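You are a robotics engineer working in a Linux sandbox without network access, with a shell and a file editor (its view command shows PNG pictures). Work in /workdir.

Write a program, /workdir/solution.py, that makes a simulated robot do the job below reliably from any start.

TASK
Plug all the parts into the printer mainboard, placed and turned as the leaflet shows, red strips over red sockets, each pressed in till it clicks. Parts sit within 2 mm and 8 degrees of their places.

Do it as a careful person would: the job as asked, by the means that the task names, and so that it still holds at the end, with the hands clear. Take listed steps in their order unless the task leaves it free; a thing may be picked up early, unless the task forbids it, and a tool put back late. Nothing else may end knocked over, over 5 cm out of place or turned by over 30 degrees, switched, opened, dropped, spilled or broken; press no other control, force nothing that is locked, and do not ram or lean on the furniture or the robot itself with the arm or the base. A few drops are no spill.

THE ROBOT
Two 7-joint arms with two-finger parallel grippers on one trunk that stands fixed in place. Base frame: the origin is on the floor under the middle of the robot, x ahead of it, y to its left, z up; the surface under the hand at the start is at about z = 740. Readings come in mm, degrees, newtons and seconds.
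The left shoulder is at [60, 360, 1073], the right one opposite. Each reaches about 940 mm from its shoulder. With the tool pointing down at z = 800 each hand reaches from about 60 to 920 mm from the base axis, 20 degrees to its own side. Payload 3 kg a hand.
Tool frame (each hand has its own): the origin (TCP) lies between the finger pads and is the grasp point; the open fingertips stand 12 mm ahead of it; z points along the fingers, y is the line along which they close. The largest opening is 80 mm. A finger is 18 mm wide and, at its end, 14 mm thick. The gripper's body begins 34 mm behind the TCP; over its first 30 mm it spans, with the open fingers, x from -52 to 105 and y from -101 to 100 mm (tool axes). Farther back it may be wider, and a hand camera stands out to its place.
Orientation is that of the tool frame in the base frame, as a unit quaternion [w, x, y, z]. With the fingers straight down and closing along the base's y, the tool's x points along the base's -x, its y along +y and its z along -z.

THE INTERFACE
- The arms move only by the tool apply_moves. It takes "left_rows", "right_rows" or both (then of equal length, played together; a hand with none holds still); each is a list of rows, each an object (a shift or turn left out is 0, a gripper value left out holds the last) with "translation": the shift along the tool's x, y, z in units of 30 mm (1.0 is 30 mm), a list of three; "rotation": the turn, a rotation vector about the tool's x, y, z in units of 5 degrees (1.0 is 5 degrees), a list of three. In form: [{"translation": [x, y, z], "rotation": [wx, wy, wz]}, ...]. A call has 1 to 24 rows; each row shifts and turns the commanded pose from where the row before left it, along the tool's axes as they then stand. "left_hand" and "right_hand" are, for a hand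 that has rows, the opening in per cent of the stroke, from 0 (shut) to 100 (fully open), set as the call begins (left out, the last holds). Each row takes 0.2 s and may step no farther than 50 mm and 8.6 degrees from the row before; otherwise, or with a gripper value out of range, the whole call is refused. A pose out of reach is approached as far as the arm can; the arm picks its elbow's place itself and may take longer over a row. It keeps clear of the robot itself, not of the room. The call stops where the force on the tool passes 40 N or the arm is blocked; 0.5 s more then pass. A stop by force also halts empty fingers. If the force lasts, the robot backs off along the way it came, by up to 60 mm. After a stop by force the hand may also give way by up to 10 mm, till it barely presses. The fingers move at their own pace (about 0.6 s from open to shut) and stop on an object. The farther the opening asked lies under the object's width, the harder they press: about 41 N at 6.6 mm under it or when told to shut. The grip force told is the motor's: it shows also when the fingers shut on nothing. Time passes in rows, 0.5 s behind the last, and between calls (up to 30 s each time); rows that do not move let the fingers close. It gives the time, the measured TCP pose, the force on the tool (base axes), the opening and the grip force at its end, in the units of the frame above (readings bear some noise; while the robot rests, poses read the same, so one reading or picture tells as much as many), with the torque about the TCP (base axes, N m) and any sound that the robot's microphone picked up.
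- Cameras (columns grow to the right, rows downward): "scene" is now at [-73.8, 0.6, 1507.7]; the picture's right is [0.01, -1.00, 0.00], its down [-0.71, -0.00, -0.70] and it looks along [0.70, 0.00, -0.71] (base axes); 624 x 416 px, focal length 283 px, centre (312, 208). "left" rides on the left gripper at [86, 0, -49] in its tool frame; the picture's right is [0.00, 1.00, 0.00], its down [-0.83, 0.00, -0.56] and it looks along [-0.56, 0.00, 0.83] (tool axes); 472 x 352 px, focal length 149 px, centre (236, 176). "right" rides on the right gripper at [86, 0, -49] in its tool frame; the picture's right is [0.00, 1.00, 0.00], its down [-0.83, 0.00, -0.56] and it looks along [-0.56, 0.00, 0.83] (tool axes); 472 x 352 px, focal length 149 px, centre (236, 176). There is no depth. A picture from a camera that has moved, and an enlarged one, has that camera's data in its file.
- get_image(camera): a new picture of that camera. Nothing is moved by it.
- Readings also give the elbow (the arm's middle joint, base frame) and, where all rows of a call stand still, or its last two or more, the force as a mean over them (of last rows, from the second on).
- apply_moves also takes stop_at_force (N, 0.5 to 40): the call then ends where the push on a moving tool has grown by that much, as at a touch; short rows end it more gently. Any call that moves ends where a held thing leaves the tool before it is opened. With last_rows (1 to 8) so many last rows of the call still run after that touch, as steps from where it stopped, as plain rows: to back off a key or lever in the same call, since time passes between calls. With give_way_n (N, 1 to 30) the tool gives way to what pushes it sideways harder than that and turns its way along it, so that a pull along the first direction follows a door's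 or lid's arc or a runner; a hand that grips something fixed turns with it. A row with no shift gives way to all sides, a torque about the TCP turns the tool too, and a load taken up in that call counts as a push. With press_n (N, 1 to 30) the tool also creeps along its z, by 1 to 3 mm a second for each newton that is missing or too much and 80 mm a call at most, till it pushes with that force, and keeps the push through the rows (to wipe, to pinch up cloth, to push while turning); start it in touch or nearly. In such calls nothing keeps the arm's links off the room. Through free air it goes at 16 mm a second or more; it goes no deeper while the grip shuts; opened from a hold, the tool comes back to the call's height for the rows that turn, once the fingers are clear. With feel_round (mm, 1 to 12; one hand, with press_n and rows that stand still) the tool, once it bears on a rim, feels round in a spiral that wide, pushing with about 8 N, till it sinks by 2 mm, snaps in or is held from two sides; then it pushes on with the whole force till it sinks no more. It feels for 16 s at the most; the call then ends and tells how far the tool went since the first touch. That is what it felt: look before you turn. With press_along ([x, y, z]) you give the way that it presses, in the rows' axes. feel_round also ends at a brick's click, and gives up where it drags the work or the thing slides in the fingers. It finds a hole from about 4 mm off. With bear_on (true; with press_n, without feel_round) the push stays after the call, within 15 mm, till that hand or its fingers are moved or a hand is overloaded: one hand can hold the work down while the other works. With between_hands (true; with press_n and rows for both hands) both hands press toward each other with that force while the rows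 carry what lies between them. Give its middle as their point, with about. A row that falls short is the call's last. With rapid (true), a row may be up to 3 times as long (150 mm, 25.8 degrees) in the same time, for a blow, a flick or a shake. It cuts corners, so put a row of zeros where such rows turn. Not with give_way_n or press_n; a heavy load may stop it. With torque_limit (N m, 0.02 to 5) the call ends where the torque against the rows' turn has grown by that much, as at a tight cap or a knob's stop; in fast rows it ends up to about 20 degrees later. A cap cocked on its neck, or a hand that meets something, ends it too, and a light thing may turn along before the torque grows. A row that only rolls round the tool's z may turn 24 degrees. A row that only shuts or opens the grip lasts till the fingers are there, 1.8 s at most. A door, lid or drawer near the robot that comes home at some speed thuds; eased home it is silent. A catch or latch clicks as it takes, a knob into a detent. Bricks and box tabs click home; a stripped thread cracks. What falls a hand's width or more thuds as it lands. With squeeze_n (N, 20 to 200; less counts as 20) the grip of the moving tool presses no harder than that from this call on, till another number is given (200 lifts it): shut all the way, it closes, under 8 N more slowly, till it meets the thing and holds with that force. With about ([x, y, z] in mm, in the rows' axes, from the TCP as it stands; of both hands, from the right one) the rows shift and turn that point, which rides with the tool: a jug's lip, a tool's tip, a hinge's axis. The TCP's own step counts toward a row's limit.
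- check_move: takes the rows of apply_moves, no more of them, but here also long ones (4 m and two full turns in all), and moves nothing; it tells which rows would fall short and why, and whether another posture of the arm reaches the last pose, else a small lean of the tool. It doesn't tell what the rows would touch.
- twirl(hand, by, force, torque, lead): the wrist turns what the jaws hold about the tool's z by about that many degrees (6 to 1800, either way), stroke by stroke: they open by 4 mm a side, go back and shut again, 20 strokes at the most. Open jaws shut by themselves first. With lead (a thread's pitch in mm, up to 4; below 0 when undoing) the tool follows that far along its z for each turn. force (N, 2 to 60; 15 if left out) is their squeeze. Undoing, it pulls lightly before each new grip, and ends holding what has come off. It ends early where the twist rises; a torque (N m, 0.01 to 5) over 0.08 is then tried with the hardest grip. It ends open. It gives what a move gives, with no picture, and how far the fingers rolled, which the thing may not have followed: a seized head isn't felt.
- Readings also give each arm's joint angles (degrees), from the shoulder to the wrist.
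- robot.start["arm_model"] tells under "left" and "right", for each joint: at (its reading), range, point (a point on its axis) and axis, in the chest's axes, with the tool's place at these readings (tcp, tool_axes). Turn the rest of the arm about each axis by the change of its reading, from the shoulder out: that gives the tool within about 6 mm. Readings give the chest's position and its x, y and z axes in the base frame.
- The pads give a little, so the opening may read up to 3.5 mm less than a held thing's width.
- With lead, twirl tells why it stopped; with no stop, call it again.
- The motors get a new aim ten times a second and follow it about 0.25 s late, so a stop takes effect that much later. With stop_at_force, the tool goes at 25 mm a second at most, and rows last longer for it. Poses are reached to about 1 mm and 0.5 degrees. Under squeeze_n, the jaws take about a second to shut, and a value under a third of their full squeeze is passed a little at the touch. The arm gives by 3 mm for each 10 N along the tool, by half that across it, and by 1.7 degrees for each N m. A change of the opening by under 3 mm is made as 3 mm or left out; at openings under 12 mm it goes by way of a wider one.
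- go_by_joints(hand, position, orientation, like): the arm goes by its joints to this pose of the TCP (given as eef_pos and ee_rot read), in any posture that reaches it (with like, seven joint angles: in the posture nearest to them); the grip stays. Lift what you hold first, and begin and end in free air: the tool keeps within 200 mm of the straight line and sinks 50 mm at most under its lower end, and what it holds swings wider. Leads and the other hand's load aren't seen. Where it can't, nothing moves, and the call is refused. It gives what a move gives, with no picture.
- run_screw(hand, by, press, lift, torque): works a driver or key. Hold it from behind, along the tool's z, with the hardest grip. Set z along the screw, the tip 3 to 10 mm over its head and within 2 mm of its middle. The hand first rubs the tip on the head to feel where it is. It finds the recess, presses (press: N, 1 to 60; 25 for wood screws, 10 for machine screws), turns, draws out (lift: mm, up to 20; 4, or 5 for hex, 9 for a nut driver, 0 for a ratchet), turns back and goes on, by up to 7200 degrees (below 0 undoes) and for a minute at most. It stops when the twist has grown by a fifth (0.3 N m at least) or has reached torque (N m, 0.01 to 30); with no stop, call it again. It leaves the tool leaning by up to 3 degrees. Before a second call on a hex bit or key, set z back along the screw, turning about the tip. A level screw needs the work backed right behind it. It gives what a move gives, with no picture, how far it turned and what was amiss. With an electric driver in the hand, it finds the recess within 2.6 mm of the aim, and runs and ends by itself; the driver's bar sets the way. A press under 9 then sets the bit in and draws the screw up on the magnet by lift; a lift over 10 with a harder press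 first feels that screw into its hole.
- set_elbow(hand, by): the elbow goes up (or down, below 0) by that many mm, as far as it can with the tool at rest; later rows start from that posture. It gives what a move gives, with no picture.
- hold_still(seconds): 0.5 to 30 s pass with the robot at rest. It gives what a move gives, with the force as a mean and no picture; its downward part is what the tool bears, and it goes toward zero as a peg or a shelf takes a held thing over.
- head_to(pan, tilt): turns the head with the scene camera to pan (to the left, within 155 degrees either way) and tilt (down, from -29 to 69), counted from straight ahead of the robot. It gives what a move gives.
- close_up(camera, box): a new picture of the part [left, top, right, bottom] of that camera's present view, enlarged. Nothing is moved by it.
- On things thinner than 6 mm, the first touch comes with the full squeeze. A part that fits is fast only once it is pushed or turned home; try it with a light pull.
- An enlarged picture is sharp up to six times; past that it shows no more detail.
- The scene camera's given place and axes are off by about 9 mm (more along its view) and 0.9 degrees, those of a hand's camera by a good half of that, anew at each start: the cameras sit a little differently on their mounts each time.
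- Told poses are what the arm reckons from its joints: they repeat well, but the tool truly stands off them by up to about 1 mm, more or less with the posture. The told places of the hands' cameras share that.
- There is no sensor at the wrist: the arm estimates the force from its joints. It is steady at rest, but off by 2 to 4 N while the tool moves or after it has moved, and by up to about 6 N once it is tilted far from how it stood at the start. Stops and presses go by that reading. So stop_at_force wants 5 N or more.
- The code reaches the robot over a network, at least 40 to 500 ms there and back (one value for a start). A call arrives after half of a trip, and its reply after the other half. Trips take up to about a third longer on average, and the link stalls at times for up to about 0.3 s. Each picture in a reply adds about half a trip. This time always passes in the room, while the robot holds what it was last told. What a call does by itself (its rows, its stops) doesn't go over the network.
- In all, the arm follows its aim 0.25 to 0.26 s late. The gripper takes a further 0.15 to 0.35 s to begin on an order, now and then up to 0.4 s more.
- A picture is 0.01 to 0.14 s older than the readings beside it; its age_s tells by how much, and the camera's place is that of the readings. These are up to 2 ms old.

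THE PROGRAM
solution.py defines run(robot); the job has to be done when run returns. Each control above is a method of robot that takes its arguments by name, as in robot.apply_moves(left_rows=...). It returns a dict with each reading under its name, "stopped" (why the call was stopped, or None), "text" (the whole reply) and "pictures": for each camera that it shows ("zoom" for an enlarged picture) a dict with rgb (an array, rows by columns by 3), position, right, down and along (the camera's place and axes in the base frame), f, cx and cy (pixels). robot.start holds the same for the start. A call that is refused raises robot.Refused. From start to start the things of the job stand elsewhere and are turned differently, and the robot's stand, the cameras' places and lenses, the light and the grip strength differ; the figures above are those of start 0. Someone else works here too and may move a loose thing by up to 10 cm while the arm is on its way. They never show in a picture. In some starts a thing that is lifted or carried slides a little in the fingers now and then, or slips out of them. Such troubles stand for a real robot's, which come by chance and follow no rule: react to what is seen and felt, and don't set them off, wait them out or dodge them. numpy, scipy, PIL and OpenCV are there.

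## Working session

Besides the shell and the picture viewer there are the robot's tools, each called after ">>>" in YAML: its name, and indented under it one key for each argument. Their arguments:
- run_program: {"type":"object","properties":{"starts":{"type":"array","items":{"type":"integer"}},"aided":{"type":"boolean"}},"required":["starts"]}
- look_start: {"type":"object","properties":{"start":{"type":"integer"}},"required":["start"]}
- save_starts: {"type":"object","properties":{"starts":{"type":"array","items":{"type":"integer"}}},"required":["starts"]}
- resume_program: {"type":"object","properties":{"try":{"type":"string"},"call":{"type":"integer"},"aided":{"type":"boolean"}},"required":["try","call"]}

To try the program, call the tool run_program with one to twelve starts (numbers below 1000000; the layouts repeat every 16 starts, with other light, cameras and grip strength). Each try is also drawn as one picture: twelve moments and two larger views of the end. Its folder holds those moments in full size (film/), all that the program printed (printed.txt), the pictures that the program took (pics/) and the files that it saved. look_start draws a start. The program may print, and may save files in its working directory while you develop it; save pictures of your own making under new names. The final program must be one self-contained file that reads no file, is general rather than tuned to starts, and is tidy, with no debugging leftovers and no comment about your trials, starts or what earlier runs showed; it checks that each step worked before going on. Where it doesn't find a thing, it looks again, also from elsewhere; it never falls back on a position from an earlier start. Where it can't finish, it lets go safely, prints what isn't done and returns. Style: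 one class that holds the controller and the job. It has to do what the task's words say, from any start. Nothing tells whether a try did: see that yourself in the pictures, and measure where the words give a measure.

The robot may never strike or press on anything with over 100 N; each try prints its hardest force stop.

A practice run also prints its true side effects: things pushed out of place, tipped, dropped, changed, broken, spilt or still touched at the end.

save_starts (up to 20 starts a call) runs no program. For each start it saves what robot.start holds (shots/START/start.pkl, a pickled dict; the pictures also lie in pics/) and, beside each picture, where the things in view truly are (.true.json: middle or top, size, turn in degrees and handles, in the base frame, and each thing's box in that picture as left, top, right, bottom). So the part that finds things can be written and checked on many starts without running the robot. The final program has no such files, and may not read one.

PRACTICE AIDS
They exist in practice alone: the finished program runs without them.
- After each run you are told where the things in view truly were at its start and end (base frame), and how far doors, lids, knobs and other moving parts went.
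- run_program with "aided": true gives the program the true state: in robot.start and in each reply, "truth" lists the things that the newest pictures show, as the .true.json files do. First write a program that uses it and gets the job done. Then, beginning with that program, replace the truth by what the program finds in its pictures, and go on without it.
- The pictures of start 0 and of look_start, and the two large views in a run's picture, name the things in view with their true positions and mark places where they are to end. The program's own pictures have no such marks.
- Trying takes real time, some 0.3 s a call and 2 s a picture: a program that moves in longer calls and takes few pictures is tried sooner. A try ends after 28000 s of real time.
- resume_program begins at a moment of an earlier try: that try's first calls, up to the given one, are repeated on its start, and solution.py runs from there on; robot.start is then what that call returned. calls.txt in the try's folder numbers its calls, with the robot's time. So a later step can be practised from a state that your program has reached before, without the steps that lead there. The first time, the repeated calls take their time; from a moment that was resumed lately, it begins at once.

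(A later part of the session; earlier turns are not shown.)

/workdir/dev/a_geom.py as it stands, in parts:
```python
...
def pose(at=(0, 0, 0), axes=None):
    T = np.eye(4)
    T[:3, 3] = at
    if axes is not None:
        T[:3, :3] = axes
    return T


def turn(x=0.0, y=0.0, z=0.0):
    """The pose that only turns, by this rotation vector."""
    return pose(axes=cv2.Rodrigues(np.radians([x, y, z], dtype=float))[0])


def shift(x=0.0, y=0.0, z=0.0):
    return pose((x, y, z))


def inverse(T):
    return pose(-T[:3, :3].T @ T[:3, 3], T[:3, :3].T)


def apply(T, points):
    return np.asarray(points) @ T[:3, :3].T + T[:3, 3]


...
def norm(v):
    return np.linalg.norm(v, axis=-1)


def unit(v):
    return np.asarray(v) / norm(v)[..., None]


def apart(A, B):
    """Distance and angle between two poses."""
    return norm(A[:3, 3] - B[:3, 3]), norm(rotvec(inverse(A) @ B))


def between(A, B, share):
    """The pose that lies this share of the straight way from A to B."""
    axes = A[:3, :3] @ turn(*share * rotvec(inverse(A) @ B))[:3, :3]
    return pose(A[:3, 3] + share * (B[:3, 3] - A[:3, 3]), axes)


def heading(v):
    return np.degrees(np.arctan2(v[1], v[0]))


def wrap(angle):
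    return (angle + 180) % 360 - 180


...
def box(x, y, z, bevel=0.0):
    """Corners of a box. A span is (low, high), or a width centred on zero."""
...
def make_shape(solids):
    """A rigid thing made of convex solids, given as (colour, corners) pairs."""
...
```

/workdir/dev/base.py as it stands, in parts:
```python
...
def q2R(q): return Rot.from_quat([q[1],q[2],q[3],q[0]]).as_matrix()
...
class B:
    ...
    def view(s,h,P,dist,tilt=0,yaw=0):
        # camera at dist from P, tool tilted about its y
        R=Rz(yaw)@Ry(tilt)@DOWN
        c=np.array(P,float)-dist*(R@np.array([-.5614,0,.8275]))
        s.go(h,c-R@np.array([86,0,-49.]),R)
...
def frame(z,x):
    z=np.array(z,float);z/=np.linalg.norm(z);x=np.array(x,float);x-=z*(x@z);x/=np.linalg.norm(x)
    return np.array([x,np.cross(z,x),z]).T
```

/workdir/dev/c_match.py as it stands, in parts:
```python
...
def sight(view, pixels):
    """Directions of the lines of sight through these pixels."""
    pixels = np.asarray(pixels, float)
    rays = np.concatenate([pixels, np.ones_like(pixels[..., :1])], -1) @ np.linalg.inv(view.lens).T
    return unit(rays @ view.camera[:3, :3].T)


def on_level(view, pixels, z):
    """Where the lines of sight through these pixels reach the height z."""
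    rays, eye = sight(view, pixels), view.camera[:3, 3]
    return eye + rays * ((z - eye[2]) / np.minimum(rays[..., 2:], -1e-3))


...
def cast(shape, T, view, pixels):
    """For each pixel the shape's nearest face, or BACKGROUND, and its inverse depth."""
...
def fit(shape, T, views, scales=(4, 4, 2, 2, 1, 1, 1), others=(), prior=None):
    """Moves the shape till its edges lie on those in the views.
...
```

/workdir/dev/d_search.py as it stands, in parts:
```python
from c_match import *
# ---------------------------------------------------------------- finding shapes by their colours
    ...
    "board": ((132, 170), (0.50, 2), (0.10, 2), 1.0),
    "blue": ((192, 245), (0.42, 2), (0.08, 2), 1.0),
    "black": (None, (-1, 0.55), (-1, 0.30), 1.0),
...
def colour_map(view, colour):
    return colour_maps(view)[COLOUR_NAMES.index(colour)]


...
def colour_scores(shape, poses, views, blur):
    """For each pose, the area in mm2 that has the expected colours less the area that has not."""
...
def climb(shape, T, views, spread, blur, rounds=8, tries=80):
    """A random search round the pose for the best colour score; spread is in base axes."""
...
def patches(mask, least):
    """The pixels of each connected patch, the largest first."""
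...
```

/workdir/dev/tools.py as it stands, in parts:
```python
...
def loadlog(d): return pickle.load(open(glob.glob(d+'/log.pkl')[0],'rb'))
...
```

View /tmp/a.png

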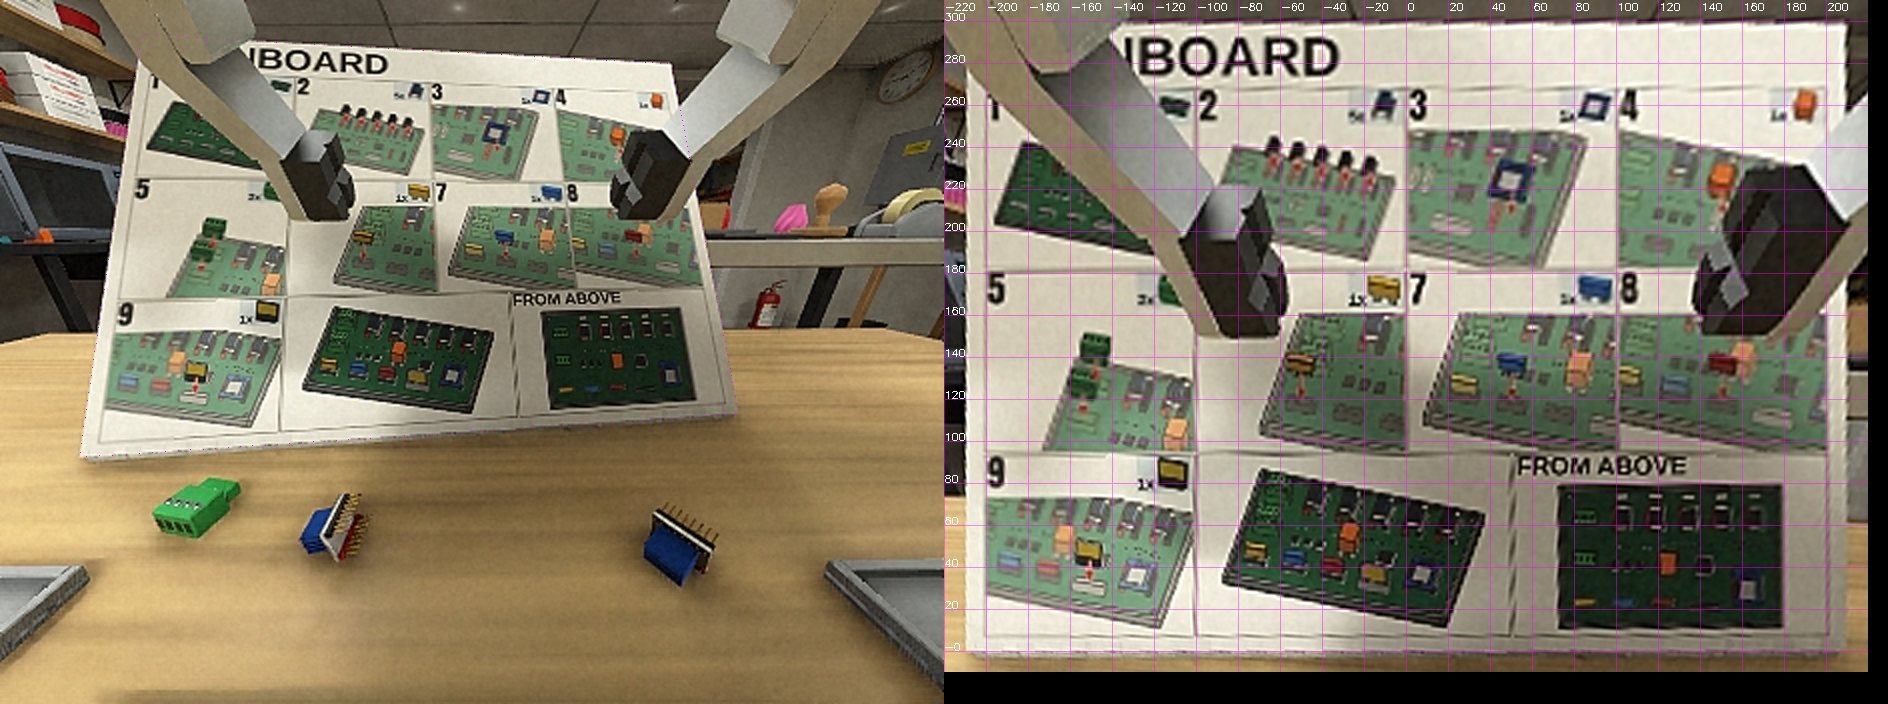

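```bash
cd /workdir && cat > dev/b_models.py <<'E'
from a_geom import *
# ---------------------------------------------------------------- the things of the job
# A part's origin is where it rests on its socket, with the pins toward -z. In the board,
# all axes agree: x runs to the right of the leaflet's view from above, y to its top.


def pin_rows(pitch, top):
    solids = []
    for colour, x in (("red", -pitch / 2), ("black", pitch / 2)):
        solids += [(colour, box(2.2, 20.3, (0, 2.5)) + [x, 0, 0]), (colour, box(2.7, 20.3, (top, 4.4)) + [x, 0, 0])]
        solids += [("gold", box(0.66, 0.66, (-6, 0)) + [x, 2.54 * k - 8.89, 0]) for k in range(8)]
    return solids


def driver_solids():
    fins = [("blue", box(1.0, 14.0, (6.6, 16.5)) + [1.98 * k, 0, 0]) for k in range(-2, 3)]
    return pin_rows(12.7, 4.1) + fins + [("grey", box(15.3, 20.4, (2.5, 4.1))), ("blue", box(8.92, 14.0, (4.1, 6.6)))]


def wireless_solids():
    shield = box(15.3, 18.3, (4.0, 7.15), 0.4) + [0, -4.1, 0]
    return pin_rows(22.86, 4.0) + [("blue", box(26.0, 34.0, (2.5, 4.0))), ("grey", shield)]


def relay_solids():
    pins = [("grey", box(0.67, 2.6, (-5.8, 0)) + [x, y, 0]) for x in (-5, 5) for y in (-5.6, 5.6)]
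    return [("orange", box(15.5, 20.05, (0, 15.9), 0.68))] + pins


def terminal_solids():
    solids = [("green", box(20.42, 13.12, (0, 16.15), 0.8)), ("green", box(18.0, 7.03, (-7.9, 0.6), 0.58))]
    ring = [(1.68 * np.cos(a), y, 10.1 + 1.68 * np.sin(a)) for a in np.radians(range(22, 360, 45)) for y in (-7.3, -6.5)]
    for x in (-7.6, -2.53, 2.53, 7.6):
        solids += [("grey", np.array(ring) + [x, 0, 0]), ("black", box(3.2, 4.8, (16.15, 16.25)) + [x, 0, 0])]
    return solids


def fuse_solids(colour):
    blades = [("grey", box(5.2, 0.55, (-6.45, 0)) + [x, 0, 0]) for x in (-4.7, 4.7)]
    return [(colour, box(18.7, 4.55, (0, 11.0), 0.58)), (colour, box(19.3, 5.5, (10.5, 12.5), 0.46))] + blades


def card_solids():
    return [("black", box(24.05, 2.15, (-12, 20))), ("yellow", box(20.2, (-1.12, -1.07), (0.5, 18.1)))]


def make_kind(name, solids, colour, tips, split, two_way=False):
    """A kind of part. The plugging hand's fingertips come down to the height tips;
    a hand that passes it on holds it below the height split."""
    shape = make_shape(solids)
    low, high = shape.corners.min(0), shape.corners.max(0)
    return Record(name=name, shape=shape, colour=colour, tips=tips, split=split, two_way=two_way,
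                  middle=(low + high) / 2, pins=-low[2], top=high[2], cloud=point_cloud(solids, 0.8))


DRIVER = make_kind("stepper driver", driver_solids(), "blue", 5.4, 4.8)
WIRELESS = make_kind("wireless module", wireless_solids(), "blue", -2.0, -2.0)
RELAY = make_kind("heater relay", relay_solids(), "orange", 3.0, 6.0, two_way=True)
TERMINAL = make_kind("terminal block", terminal_solids(), "green", 3.0, 5.5)
FUSES = [make_kind(f"{colour} fuse", fuse_solids(colour), colour, 2.0, 5.0, two_way=True)
         for colour in ("yellow", "blue", "red")]
CARD = make_kind("memory card", card_solids(), "yellow", 5.0, 6.0)
KINDS = [DRIVER, WIRELESS, RELAY, TERMINAL, *FUSES, CARD]

# The leaflet's steps in their order: which kind of part goes where on the board.
STEPS = [(DRIVER, (x, 34, 20.2)) for x in (-42, -13, 16, 45, 74)]
STEPS += [(WIRELESS, (68, -26, 20.2)), (RELAY, (-2, -6, 19.8)), (TERMINAL, (-75, 34, 21.8)), (TERMINAL, (-75, -2, 21.8))]
STEPS += [(fuse, (x, -40, 20.9)) for fuse, x in zip(FUSES, (-75, -41, -7))] + [(CARD, (30, -44, 24.0))]


def sockets(kind, at, floor, wall, colours):
    """The sockets for a kind of part, each a block with a dark slot in its top."""
    rows, slot = {DRIVER.name: ((-6.35, 6.35), (2.8, 20.5)), WIRELESS.name: ((-11.43, 11.43), (2.8, 20.5)),
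                  RELAY.name: ((-5, 5), (2.85, 15.9)), TERMINAL.name: ((0,), (19.85, 8.8)),
                  CARD.name: ((0,), (25.8, 3.9))}.get(kind.name, ((0,), (16.4, 2.85)))
    solids = []
    for x, colour in zip(rows, colours):
        place = [at[0] + x, at[1], 0]
        solids += [(colour, box(slot[0] + 2 * wall, slot[1] + 2 * wall, (floor, at[2])) + place),
                   (f"black slot in {colour}", box(*slot, (at[2], at[2] + 0.01)) + place)]
    return solids


def walls(length, width, height):
    return [("grey wall", corners + offset) for side in (-1, 1) for corners, offset in (
        (box(3.8, width, (0, height)), [side * (length - 3.8) / 2, 0, 0]),
        (box(length - 7.6, 3.8, (0, height)), [0, side * (width - 3.8) / 2, 0]))]


def make_fixture(name, solids, plain, spacing=1.5):
    """A thing that stands on the table; its plain solids have no edges that are worth fitting."""
    return Record(name=name, shape=make_shape(solids), whole=make_shape(solids + plain),
                  cloud=point_cloud([s for s in solids + plain if "slot" not in s[0]], spacing))


def make_board():
    solids = walls(195.7, 125.7, 13.7) + [("black", box(13.9, 13.9, (12, 13.4)) + [30, -8, 0])]
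    solids += [("black", box(6.45, 9.05, (12, 13.9)) + [x, -8, 0]) for x in (-49, -38, -27)]
    for kind, at in STEPS:
        colours = {RELAY.name: ["grey white"] * 2, TERMINAL.name: ["green"], CARD.name: ["grey metal"]}
        if kind in FUSES:
            solids += sockets(kind, at, 12, 2.0, ["black holder"])
        else:
            solids += sockets(kind, at, 12, 1.22, colours.get(kind.name, ["red", "black"]))
        if kind is DRIVER:
            solids.append(("grey white", box(12.1, 5.1, (12, 17.4)) + [at[0], 52.5, 0]))
    return make_fixture("mainboard", solids, [("board", box(188.1, 118.1, (0, 12)))])


def make_tray(name, holders):
    solids = walls(200, 160, 8.7)
    for kind, at in holders:
        solids += sockets(kind, at, 4, 2.6, ["grey holder"] * 2)
    return make_fixture(name, solids, [("grey floor", box(192.4, 152.4, (0, 4)))])


def make_leaflet():
    def sheet(outline, front, back):
        return apply(shift(z=5) @ turn(x=-30), [(u, y, v) for u, v in outline for y in (front, back)])

    paper = [("grey", sheet(itertools.product((-210, 210), (0, 298)), 0, 8))]
    dark = [[(72, 11), (72, 80), (179, 80), (179, 11)], [(-88, 33), (-70, 87), (37, 65), (18, 11)],
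            [(-197, 204), (-183, 242), (-105, 226), (-116, 187)]]
    pale = [[(-200, 28), (-200, 74), (-103, 65), (-118, 10)], [(-70, 100), (-52, 161), (200, 161), (200, 96)],
            [(-100, 195), (-83, 244), (200, 238), (200, 182)]]
    return make_fixture("leaflet", paper + [("dark", sheet(outline, -0.1, 0)) for outline in dark],
                        [("pale", sheet(outline, -0.1, 0)) for outline in pale], spacing=6.0)


BOARD, LEAFLET = make_board(), make_leaflet()
DRIVER_TRAY = make_tray("driver tray", [(WIRELESS if (x, y) == (62, -38) else DRIVER, (x, y, 12.4))
                                        for x in (-62, 0, 62) for y in (-38, 38)])
FUSE_TRAY = make_tray("fuse tray", [(TERMINAL, (-62, 45, 14.4)), (TERMINAL, (0, 45, 14.4)), (RELAY, (62, 45, 12.4)),
                                    (FUSES[0], (-62, -40, 13)), (FUSES[1], (-31, 2, 13)), (FUSES[2], (0, -40, 13)),
                                    (CARD, (62, -40, 16))])


def finger_solids(opening):
    """The two fingers as the cameras see them, in the tool's frame."""
    outlines = [("black", [(0, -5.6), (0, 9.75), (9.37, 9.75), (9.37, -5.6)]),
                ("grey", [(9.37, -5.6), (9.37, 9.75), (14.2, 9.75), (14.4, -5.6)]),
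                ("grey", [(8.1, -5.6), (14.4, -5.6), (26.9, -22), (18.6, -22)])]
    return [(colour, np.array([(x, side * (y + opening / 2), z) for x in (-8.9, 8.9) for y, z in outline]))
            for colour, outline in outlines for side in (-1, 1)]
E
cat >> dev/a_geom.py <<'E'



def point_cloud(solids, spacing):
    """Points that cover the faces and edges of convex solids."""
    points = []
    for _, corners in solids:
        hull = ConvexHull(corners)
        for a, b in corners[np.unique(np.sort(hull.simplices[:, [0, 1, 1, 2, 2, 0]].reshape(-1, 2)), axis=0)]:
            points.append(np.linspace(a, b, 2 + int(norm(b - a) / spacing)))
        for plane in np.unique(hull.equations.round(4) + 0.0, axis=0):
            axes = np.linalg.svd(plane[None, :3])[2][1:]
            flat = corners @ axes.T
            grid = np.stack(np.meshgrid(*map(np.arange, flat.min(0), flat.max(0), [spacing] * 2)), -1).reshape(-1, 2)
            grid = grid @ axes - plane[3] * plane[:3]
            points.append(grid[(grid @ hull.equations[:, :3].T + hull.equations[:, 3] < 0.05).all(1)])
    points = np.vstack(points)
    return points[np.unique(np.round(points / [spacing, spacing, spacing / 2] / 0.7), axis=0, return_index=True)[1]]
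E
cd dev && time python3 -c "
from b_models import *
for k in KINDS+[BOARD,LEAFLET,DRIVER_TRAY,FUSE_TRAY]: print(k.name,len(k.cloud),len(k.shape.ranges))"
```

```text
stepper driver 6670 27
wireless module 6712 22
heater relay 3868 5
terminal block 4652 10
yellow fuse 2283 4
blue fuse 2283 4
red fuse 2283 4
memory card 3955 2
mainboard 42153 53
leaflet 10107 4
driver tray 42761 28
fuse tray 41037 20
real	0m0.628s
user	0m0.797s
sys	0m0.036s
```

```bash
cd /workdir && python3 - <<'E'
import re
s=open('dev/b_models.py').read()
s=s.replace('''def make_fixture(name, solids, plain, spacing=1.5):
    """A thing that stands on the table; its plain solids have no edges that are worth fitting."""
    return Record(name=name, shape=make_shape(solids), whole=make_shape(solids + plain),
''','''def make_fixture(name, solids, plain, holders=(), spacing=1.5):
    """A thing that stands on the table; its plain solids have no edges that are worth fitting."""
    return Record(name=name, shape=make_shape(solids), whole=make_shape(solids + plain), holders=holders,
''')
s=s.replace('[("board", box(188.1, 118.1, (0, 12)))])','[("board", box(188.1, 118.1, (0, 12)))], STEPS)')
s=s.replace('[("grey floor", box(192.4, 152.4, (0, 4)))])','[("grey floor", box(192.4, 152.4, (0, 4)))], holders)')
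s=s.replace('    return Record(name=name, shape=shape, colour=colour,','    return Record(name=name, shape=shape, whole=shape, colour=colour,')
open('dev/b_models.py','w').write(s)
s=open('dev/d_search.py').read()
s=s.replace('from c_match import *','from b_models import *\nfrom c_match import *')
s=s.replace('''    "blue": (''','''    "dark": ((110, 175), (0.35, 2), (0.05, 0.55), 1.0),
    "pale": ((85, 165), (0.15, 0.55), (0.30, 2), 1.0),
    "blue": (''')
s+='''

def search_standing(fixture, views, middle, reach, yaws):
    """The poses on the table, within reach of the middle, where a fixture's colours agree best."""
    steps = np.arange(-reach, reach + 1, 20.0)
    spots = np.array([(middle[0] + x, middle[1] + y, TABLE) for x in steps[np.abs(steps) < 330] for y in steps])
    poses = np.array([turn(z=yaw) for yaw in yaws]).repeat(len(spots), 0)
    poses[:, :3, 3] = np.tile(spots, (len(yaws), 1))
    scores = colour_scores(fixture.whole, poses, views, 8.0)
    found = []
    for _ in range(3):
        best = poses[np.argmax(scores)]
        scores[norm(poses[:, :3, 3] - best[:3, 3]) < 70] = -np.inf
        found.append(climb(fixture.whole, best, views, [8, 8, 0, 0, 0, 4], 2.0))
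    return [T for T, _ in sorted(found, key=lambda entry: -entry[1])]


def fit_standing(fixture, T, views, scales, others=(), play=0.5):
    """Fits a fixture that stands level on the table, give or take the play in mm and degrees."""
    level = pose([*T[:2, 3], TABLE], turn(z=heading(T[:, 0]))[:3, :3])
    return fit(fixture.shape, T, views, scales, others, (level, [20, 20, 2 * play, play / 3, play / 3, 10]))


def rate(kind, T, views, scales, others, prior=None):
    """Fits a part, and rates the result by its edges and by its colours."""
    T, edges = fit(kind.shape, T, views, scales, others, prior)
    colours = colour_scores(kind.shape, T[None], views, 0.3)[0]
    return Record(kind=kind, pose=T, edges=edges, colours=colours, merit=edges * (max(colours, 0) + 100))


def recognise(kind, guesses, views, others):
    """The best fit of a kind of part from these guesses, and from that fit turned round."""
    best = max((rate(kind, T, views, (4, 3, 2), others) for T in guesses), key=lambda found: found.merit)
    ways = [best.pose] if kind.two_way else [best.pose, best.pose @ turn(z=180)]
    return max((rate(kind, T, views, (2, 2, 1, 1), others) for T in ways), key=lambda found: found.merit)


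def colour_spots(view, colour, things):
    """Patches of a colour that none of the known things accounts for: their middles and sizes in mm2."""
    mask = cv2.morphologyEx((colour_map(view, colour) > 0.5).astype(np.uint8), cv2.MORPH_CLOSE, np.ones((3, 3)))
    pixels = np.argwhere(mask)[:, ::-1].astype(float)
    covered = np.zeros_like(mask)
    for thing in things:
        face = cast(thing.kind.whole, thing.pose, view, pixels)[0]
        names = np.array([name.split()[0].replace("board", "green") for name in thing.kind.whole.colours])
        own = (face >= 0) & ((names[face] == colour) | (thing.kind is LEAFLET))
        covered[tuple(pixels[own, ::-1].astype(int).T)] = 1
    per_mm = view.lens[0, 0] / norm(on_level(view, np.array(mask.shape[::-1]) / 2, TABLE) - view.camera[:3, 3])
    covered = cv2.dilate(covered, np.ones((2 * int(2.5 * per_mm) + 1,) * 2, np.uint8))
    spots = []
    for patch in patches(mask > covered, 8):
        point = on_level(view, patch.mean(0), TABLE + 10)
        area = len(patch) * (apply(inverse(view.camera), point)[2] / view.lens[0, 0]) ** 2
        if 20 < area < 1500:
            spots.append(Record(colour=colour, point=point, area=area, ray=sight(view, patch.mean(0)), view=view))
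    return spots


def crossing(spots):
    """The point nearest to the lines of sight to these spots, drawn lightly to the height of a lying part."""
    across = [np.eye(3) - np.outer(spot.ray, spot.ray) for spot in spots] + [np.diag([0, 0, 0.01])]
    through = [spot.view.camera[:3, 3] for spot in spots] + [spots[0].point]
    return np.linalg.solve(sum(across), sum(A @ point for A, point in zip(across, through)))
'''
open('dev/d_search.py','w').write(s)
s=open('dev/b_models.py').read()
s=s.replace('''to its top.

''','''to its top.

TABLE = 740.0

''',1)
open('dev/b_models.py','w').write(s)
E
cat > dev/e_plan.py <<'E'
from d_search import *
# ---------------------------------------------------------------- the arms, and ways to take hold

HANDS = ("left", "right")
OTHER = {"left": "right", "right": "left"}
SIDE = {"left": 1, "right": -1}
DOWN = turn(y=180)
MOUNT = pose((86, 0, -49), np.array([[0, 1, 0], [-0.82708, 0, -0.56209], [-0.56209, 0, 0.82708]]).T)
TIP, PAD_BACK, PAD_SIDE = 12.0, -5.6, 8.9


def shoulder(hand):
    return np.array([60.0, 360.0 * SIDE[hand], 1073.0])


def posture(hand, T):
    """The arm with its elbow up: the roll of its last joint, and how far it is from its limits (below 0: beyond)."""
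    along, flange = T[:3, 2], T[:3, 3] - 207 * T[:3, 2] - shoulder(hand)
    forearm = unit(flange * [1, 1, 0])
    for _ in range(5):
        out = unit(forearm - (forearm @ along) * along + 1e-9)
        wrist = flange - 88 * out
        span = norm(wrist)
        fold = np.arccos(min((span ** 2 + 392.8 ** 2 - 326.6 ** 2) / (2 * 392.8 * span), 1))
        pitch = np.arcsin(wrist[2] / span) - fold - np.radians(12.1)
        forearm = unit(wrist * [1, 1, 0]) * np.cos(pitch) + [0, 0, np.sin(pitch)]
    bend = np.degrees(np.arccos(np.clip(forearm @ along, -1, 1)))
    roll = wrap(np.degrees(np.arctan2(out @ T[:3, 1], -out @ T[:3, 0])) + 45) - 45
    return roll, min(712 - span, span - 240, bend - 14, 117 - roll, roll + 207)


def slack(hand, T):
    return posture(hand, T)[1]


def line(A, B, step=45.0, roll=0.0):
    """Poses a row apart from A to B, eased at both ends, that on the way roll the last joint by this much."""
    unrolled = B @ turn(z=roll)

    def at(share):
        return between(A, unrolled, share) @ turn(z=-roll * share)

    angle = 4 * max(apart(at(share), at(share + 0.25))[1] for share in (0, 0.375, 0.75))
    count = int(np.ceil(max(apart(A, B)[0] / step, angle / min(8.0, step), 1e-6)))
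    strides = np.array([0.5] + [1.0] * (count - 1) + [0.5]) if count > 1 else np.ones(1)
    return [at(share) for share in np.cumsum(strides) / strides.sum()]


def gripper_boxes(width, opening, load=0.0):
    """The room that the gripper takes while it shuts from the opening to the width, and on its way in.

    Each box is (low x, high x, low y, high y, front z) in the tool's frame; it is mirrored in y and endless backward.
    """
    inner, outer = width / 2, opening / 2
    boxes = [(-9, 9, inner, outer + 14.4, TIP), (-9, 9, inner, outer + 19, PAD_BACK), (-9, 9, inner, outer + 24, -11),
             (-11, 11, inner, outer + 28, -17), (-31, 31, 0, 101, -34), (-52, 105, 0, 20, -34), (-52, 52, 0, 52, -70)]
    return boxes + ([(-20, 20, 0, 20, TIP + load)] if load else [])


def headroom(T, boxes, points, margin):
    """How far the tool can go on along its z till it meets the table or one of the points."""
    x, y, z = apply(inverse(T), points).T
    y = np.abs(y)
    lowest = min(T[2, 3] + min(T[2, 0] * x0, T[2, 0] * x1) - abs(T[2, 1]) * y1 + T[2, 2] * front
                 for x0, x1, _, y1, front in boxes)
    room = (lowest - TABLE) / max(-T[2, 2], 0.2)
    for x0, x1, y0, y1, front in boxes:
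        under = (x > x0 - margin) & (x < x1 + margin) & (y > y0 - margin) & (y < y1 + margin)
        room = min(room, z[under].min(initial=np.inf) - front)
    return room


def pinch(local):
    """Of points in the tool's frame: the middle and width of what the pads meet, and the patch that both share."""
    within = local[(np.abs(local[:, 0]) < PAD_SIDE) & (local[:, 2] > PAD_BACK) & (local[:, 2] < TIP - 0.5)]
    if len(within) < 10:
        return 0.0, 0.0, np.zeros(2)
    low, high = within[:, 1].min(), within[:, 1].max()
    one, two = within[within[:, 1] < low + 0.9][:, ::2], within[within[:, 1] > high - 0.9][:, ::2]
    return (low + high) / 2, high - low, np.minimum(one.max(0), two.max(0)) - np.maximum(one.min(0), two.min(0))


def make_grasp(part, deepest, points):
    """The grasp that comes as near to the deepest one (in the part's frame) as the surroundings let it, if any."""
    local = apply(inverse(deepest), part.kind.cloud)
    passed = local[(np.abs(local[:, 0]) < PAD_SIDE + 1) & (local[:, 2] < TIP + 0.3), 1]
    if not len(passed):
        return None
    deepest, width, best = deepest @ shift(y=(passed.min() + passed.max()) / 2), np.ptp(passed), None
    for gap, margin in ((4.0, 3.0), (2.5, 1.5), (1.6, 0.7)):
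        opening = max(width + 2 * gap, 12.0)
        short = max(0.5 - headroom(part.pose @ deepest, gripper_boxes(width, opening), points, margin), 0)
        if short > 25:
            continue
        T = deepest @ shift(z=-short)
        middle, held, patch = pinch(apply(inverse(T), part.kind.cloud))
        merit = np.sqrt(np.prod(np.clip(patch, 0, 7))) + margin
        if patch.min() > 1.2 and patch.max() > 2.5 and abs(middle) < gap - 1 and (best is None or merit > best.merit):
            best = Record(tool=T, opening=opening, width=held, merit=merit, short=short)
        if short == 0:
            break
    return best


def top_grips(kind, tips):
    """Tool poses, in the part's frame, that can plug the part in: from its top, shutting along its y."""
    return [shift(z=tips + TIP) @ turn(z=yaw) @ DOWN for yaw in (0, 180)]


def side_grips(kind):
    """Tool poses that hold the part's lower end, with the camera on the pins' side, and leave its top free."""
    corners = [(x, 0, z) for x in (-PAD_SIDE, PAD_SIDE) for z in (PAD_BACK, TIP)]
    for yaw, lean in itertools.product((0, 90, 180, 270), (-8, 0, 8, 16, 24, 35, 50, 70, 90)):
        T = turn(z=yaw) @ turn(y=90 - lean) @ shift(z=-4)
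        yield shift(z=kind.split - apply(T, corners)[:, 2].max()) @ T


def any_grips(part):
    """Tool poses that shut along one of the part's axes, from above."""
    down = -part.pose[2, :3]
    for jaws in np.vstack([np.eye(3), -np.eye(3)]):
        if abs(jaws @ down) < 0.6:
            along = unit(down - (down @ jaws) * jaws)
            T = pose(part.kind.middle, np.c_[np.cross(jaws, along), jaws, along])
            for lean, offset in itertools.product((0, -12, 12, -24, 24, -36, 36), (0, -4, 4, -8, 8, -12, 12)):
                yield T @ turn(y=lean) @ shift(offset, 0, -4)


def handover_pose(giver, held, grip):
    """The best pose for a hand that holds a part so, for the other to take it with this grip; and its slack."""
    taker = held @ grip
    across = unit([0, 0, 1] - taker[:3, 2])
    down = [0, 0, 1] + taker[:3, 2] + 0.02 * np.array([1, 0, 0])
    down = unit(down - (down @ across) * across)
    wanted = np.array([[0, -SIDE[giver], 0], [0, 0, -1], [SIDE[giver], 0, 0]]).T
    level = pose(axes=wanted @ np.array([across, down, np.cross(across, down)]))
    boxes, options = gripper_boxes(20, 30), []
    for yaw, roll in itertools.product((0, -15, 15, -30, 30), (0, -20, 20, -40, 40)):
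        T = turn(z=yaw) @ turn(y=roll) @ level
        T[:3, 3] = np.array([470, 0, TABLE + 105]) - T[:3, :3] @ held[:3, 3]
        lowest = min(apply(tool, [(x, side * y, z) for x0, x1, _, y, z in boxes for x in (x0, x1) for side in (-1, 1)])[:, 2].min()
                     for tool in (T, T @ taker))
        T[2, 3] += max(TABLE + 60 - lowest, 0)
        spare = min(slack(giver, T), slack(OTHER[giver], T @ taker), slack(OTHER[giver], T @ taker @ shift(z=-40)))
        options.append((min(spare, 15) - 0.1 * np.hypot(yaw, roll), spare, T))
        if spare > 15:
            break
    return max(options, key=lambda option: option[0])[:0:-1]
E
cd dev && python3 - <<'E'
from tools import *; from e_plan import *; from base import q2R
for r in('008_start1',):
  for n,a,o in loadlog('../runs/'+r):
    if n=='apply_moves':
        h='left' if 'left_rows' in a else 'right'
        if len(a[h+'_rows'])>8: print(h,np.round(o[h+'_joint angles']),np.round(posture(h,pose(o[h+'_eef_pos'],q2R(o[h+'_ee_rot'])))))
print(posture('left',pose([499.2, 5.7, 905.0],q2R([0.268, 0.654, 0.654, -0.268]))),posture('right',pose([500.0, -15.5, 915.1],q2R([0.272, -0.653, 0.653, 0.272]))))
for k in(DRIVER,TERMINAL):
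  for g in list(side_grips(k))[1::9]:
    for t in top_grips(k,6):
        T,s=handover_pose('left',inverse(g),t); B=T@inverse(g)@t
        print(k.name,g[:3,3],g[:3,0],round(s),T[:3,3],T[:3,2],T[:3,0],B[:3,2],B[:3,0])
  break
E
```

```text
right [ 47.  40. -10.  94.   9.  47. 119.] [124.  -7.]
right [-12. -11.   1. 142.   0.  49. -12.] [-12.  35.]
left [ 14.  -0.  21. 148.   0.  32.  36.] [-36.  18.]
left [ -0.  32.  30. 113. -23.  42. -42.] [57. 25.]
left [  3. -12. -14. 142.  -4.  49.  -9.] [12. 35.]
(np.float64(126.0873520929398), np.float64(-9.087352092939796)) (np.float64(-125.91693412927364), np.float64(23.366868098753734))
stepper driver [-4.   0.  -4.1] [ 0.  0. -1.] 14 [470.02   5.73 854.02] [ 0.24 -0.71 -0.66] [ 0.24  0.71 -0.66] [ 0.24  0.71 -0.66] [-0.24  0.71  0.66]
stepper driver [-4.   0.  -4.1] [ 0.  0. -1.] 14 [470.02   5.73 854.02] [ 0.24 -0.71 -0.66] [ 0.24  0.71 -0.66] [ 0.24  0.71 -0.66] [ 0.24 -0.71 -0.66]
stepper driver [-0.  -4.  -4.1] [ 0.  0. -1.] 14 [470.02   5.73 854.02] [ 0.24 -0.71 -0.66] [ 0.24  0.71 -0.66] [ 0.24  0.71 -0.66] [0.94 0.   0.34]
stepper driver [-0.  -4.  -4.1] [ 0.  0. -1.] 14 [470.02   5.73 854.02] [ 0.24 -0.71 -0.66] [ 0.24  0.71 -0.66] [ 0.24  0.71 -0.66] [-0.94  0.   -0.34]
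stepper driver [ 4.  -0.  -4.1] [-0.  0. -1.] 14 [470.02   5.73 854.02] [ 0.24 -0.71 -0.66] [ 0.24  0.71 -0.66] [ 0.24  0.71 -0.66] [ 0.24 -0.71 -0.66]
stepper driver [ 4.  -0.  -4.1] [-0.  0. -1.] 14 [470.02   5.73 854.02] [ 0.24 -0.71 -0.66] [ 0.24  0.71 -0.66] [ 0.24  0.71 -0.66] [-0.24  0.71  0.66]
stepper driver [ 0.   4.  -4.1] [-0. -0. -1.] 14 [470.02   5.73 854.02] [ 0.24 -0.71 -0.66] [ 0.24  0.71 -0.66] [ 0.24  0.71 -0.66] [-0.94 -0.   -0.34]
stepper driver [ 0.   4.  -4.1] [-0. -0. -1.] 14 [470.02   5.73 854.02] [ 0.24 -0.71 -0.66] [ 0.24  0.71 -0.66] [ 0.24  0.71 -0.66] [0.94 0.   0.34]
```

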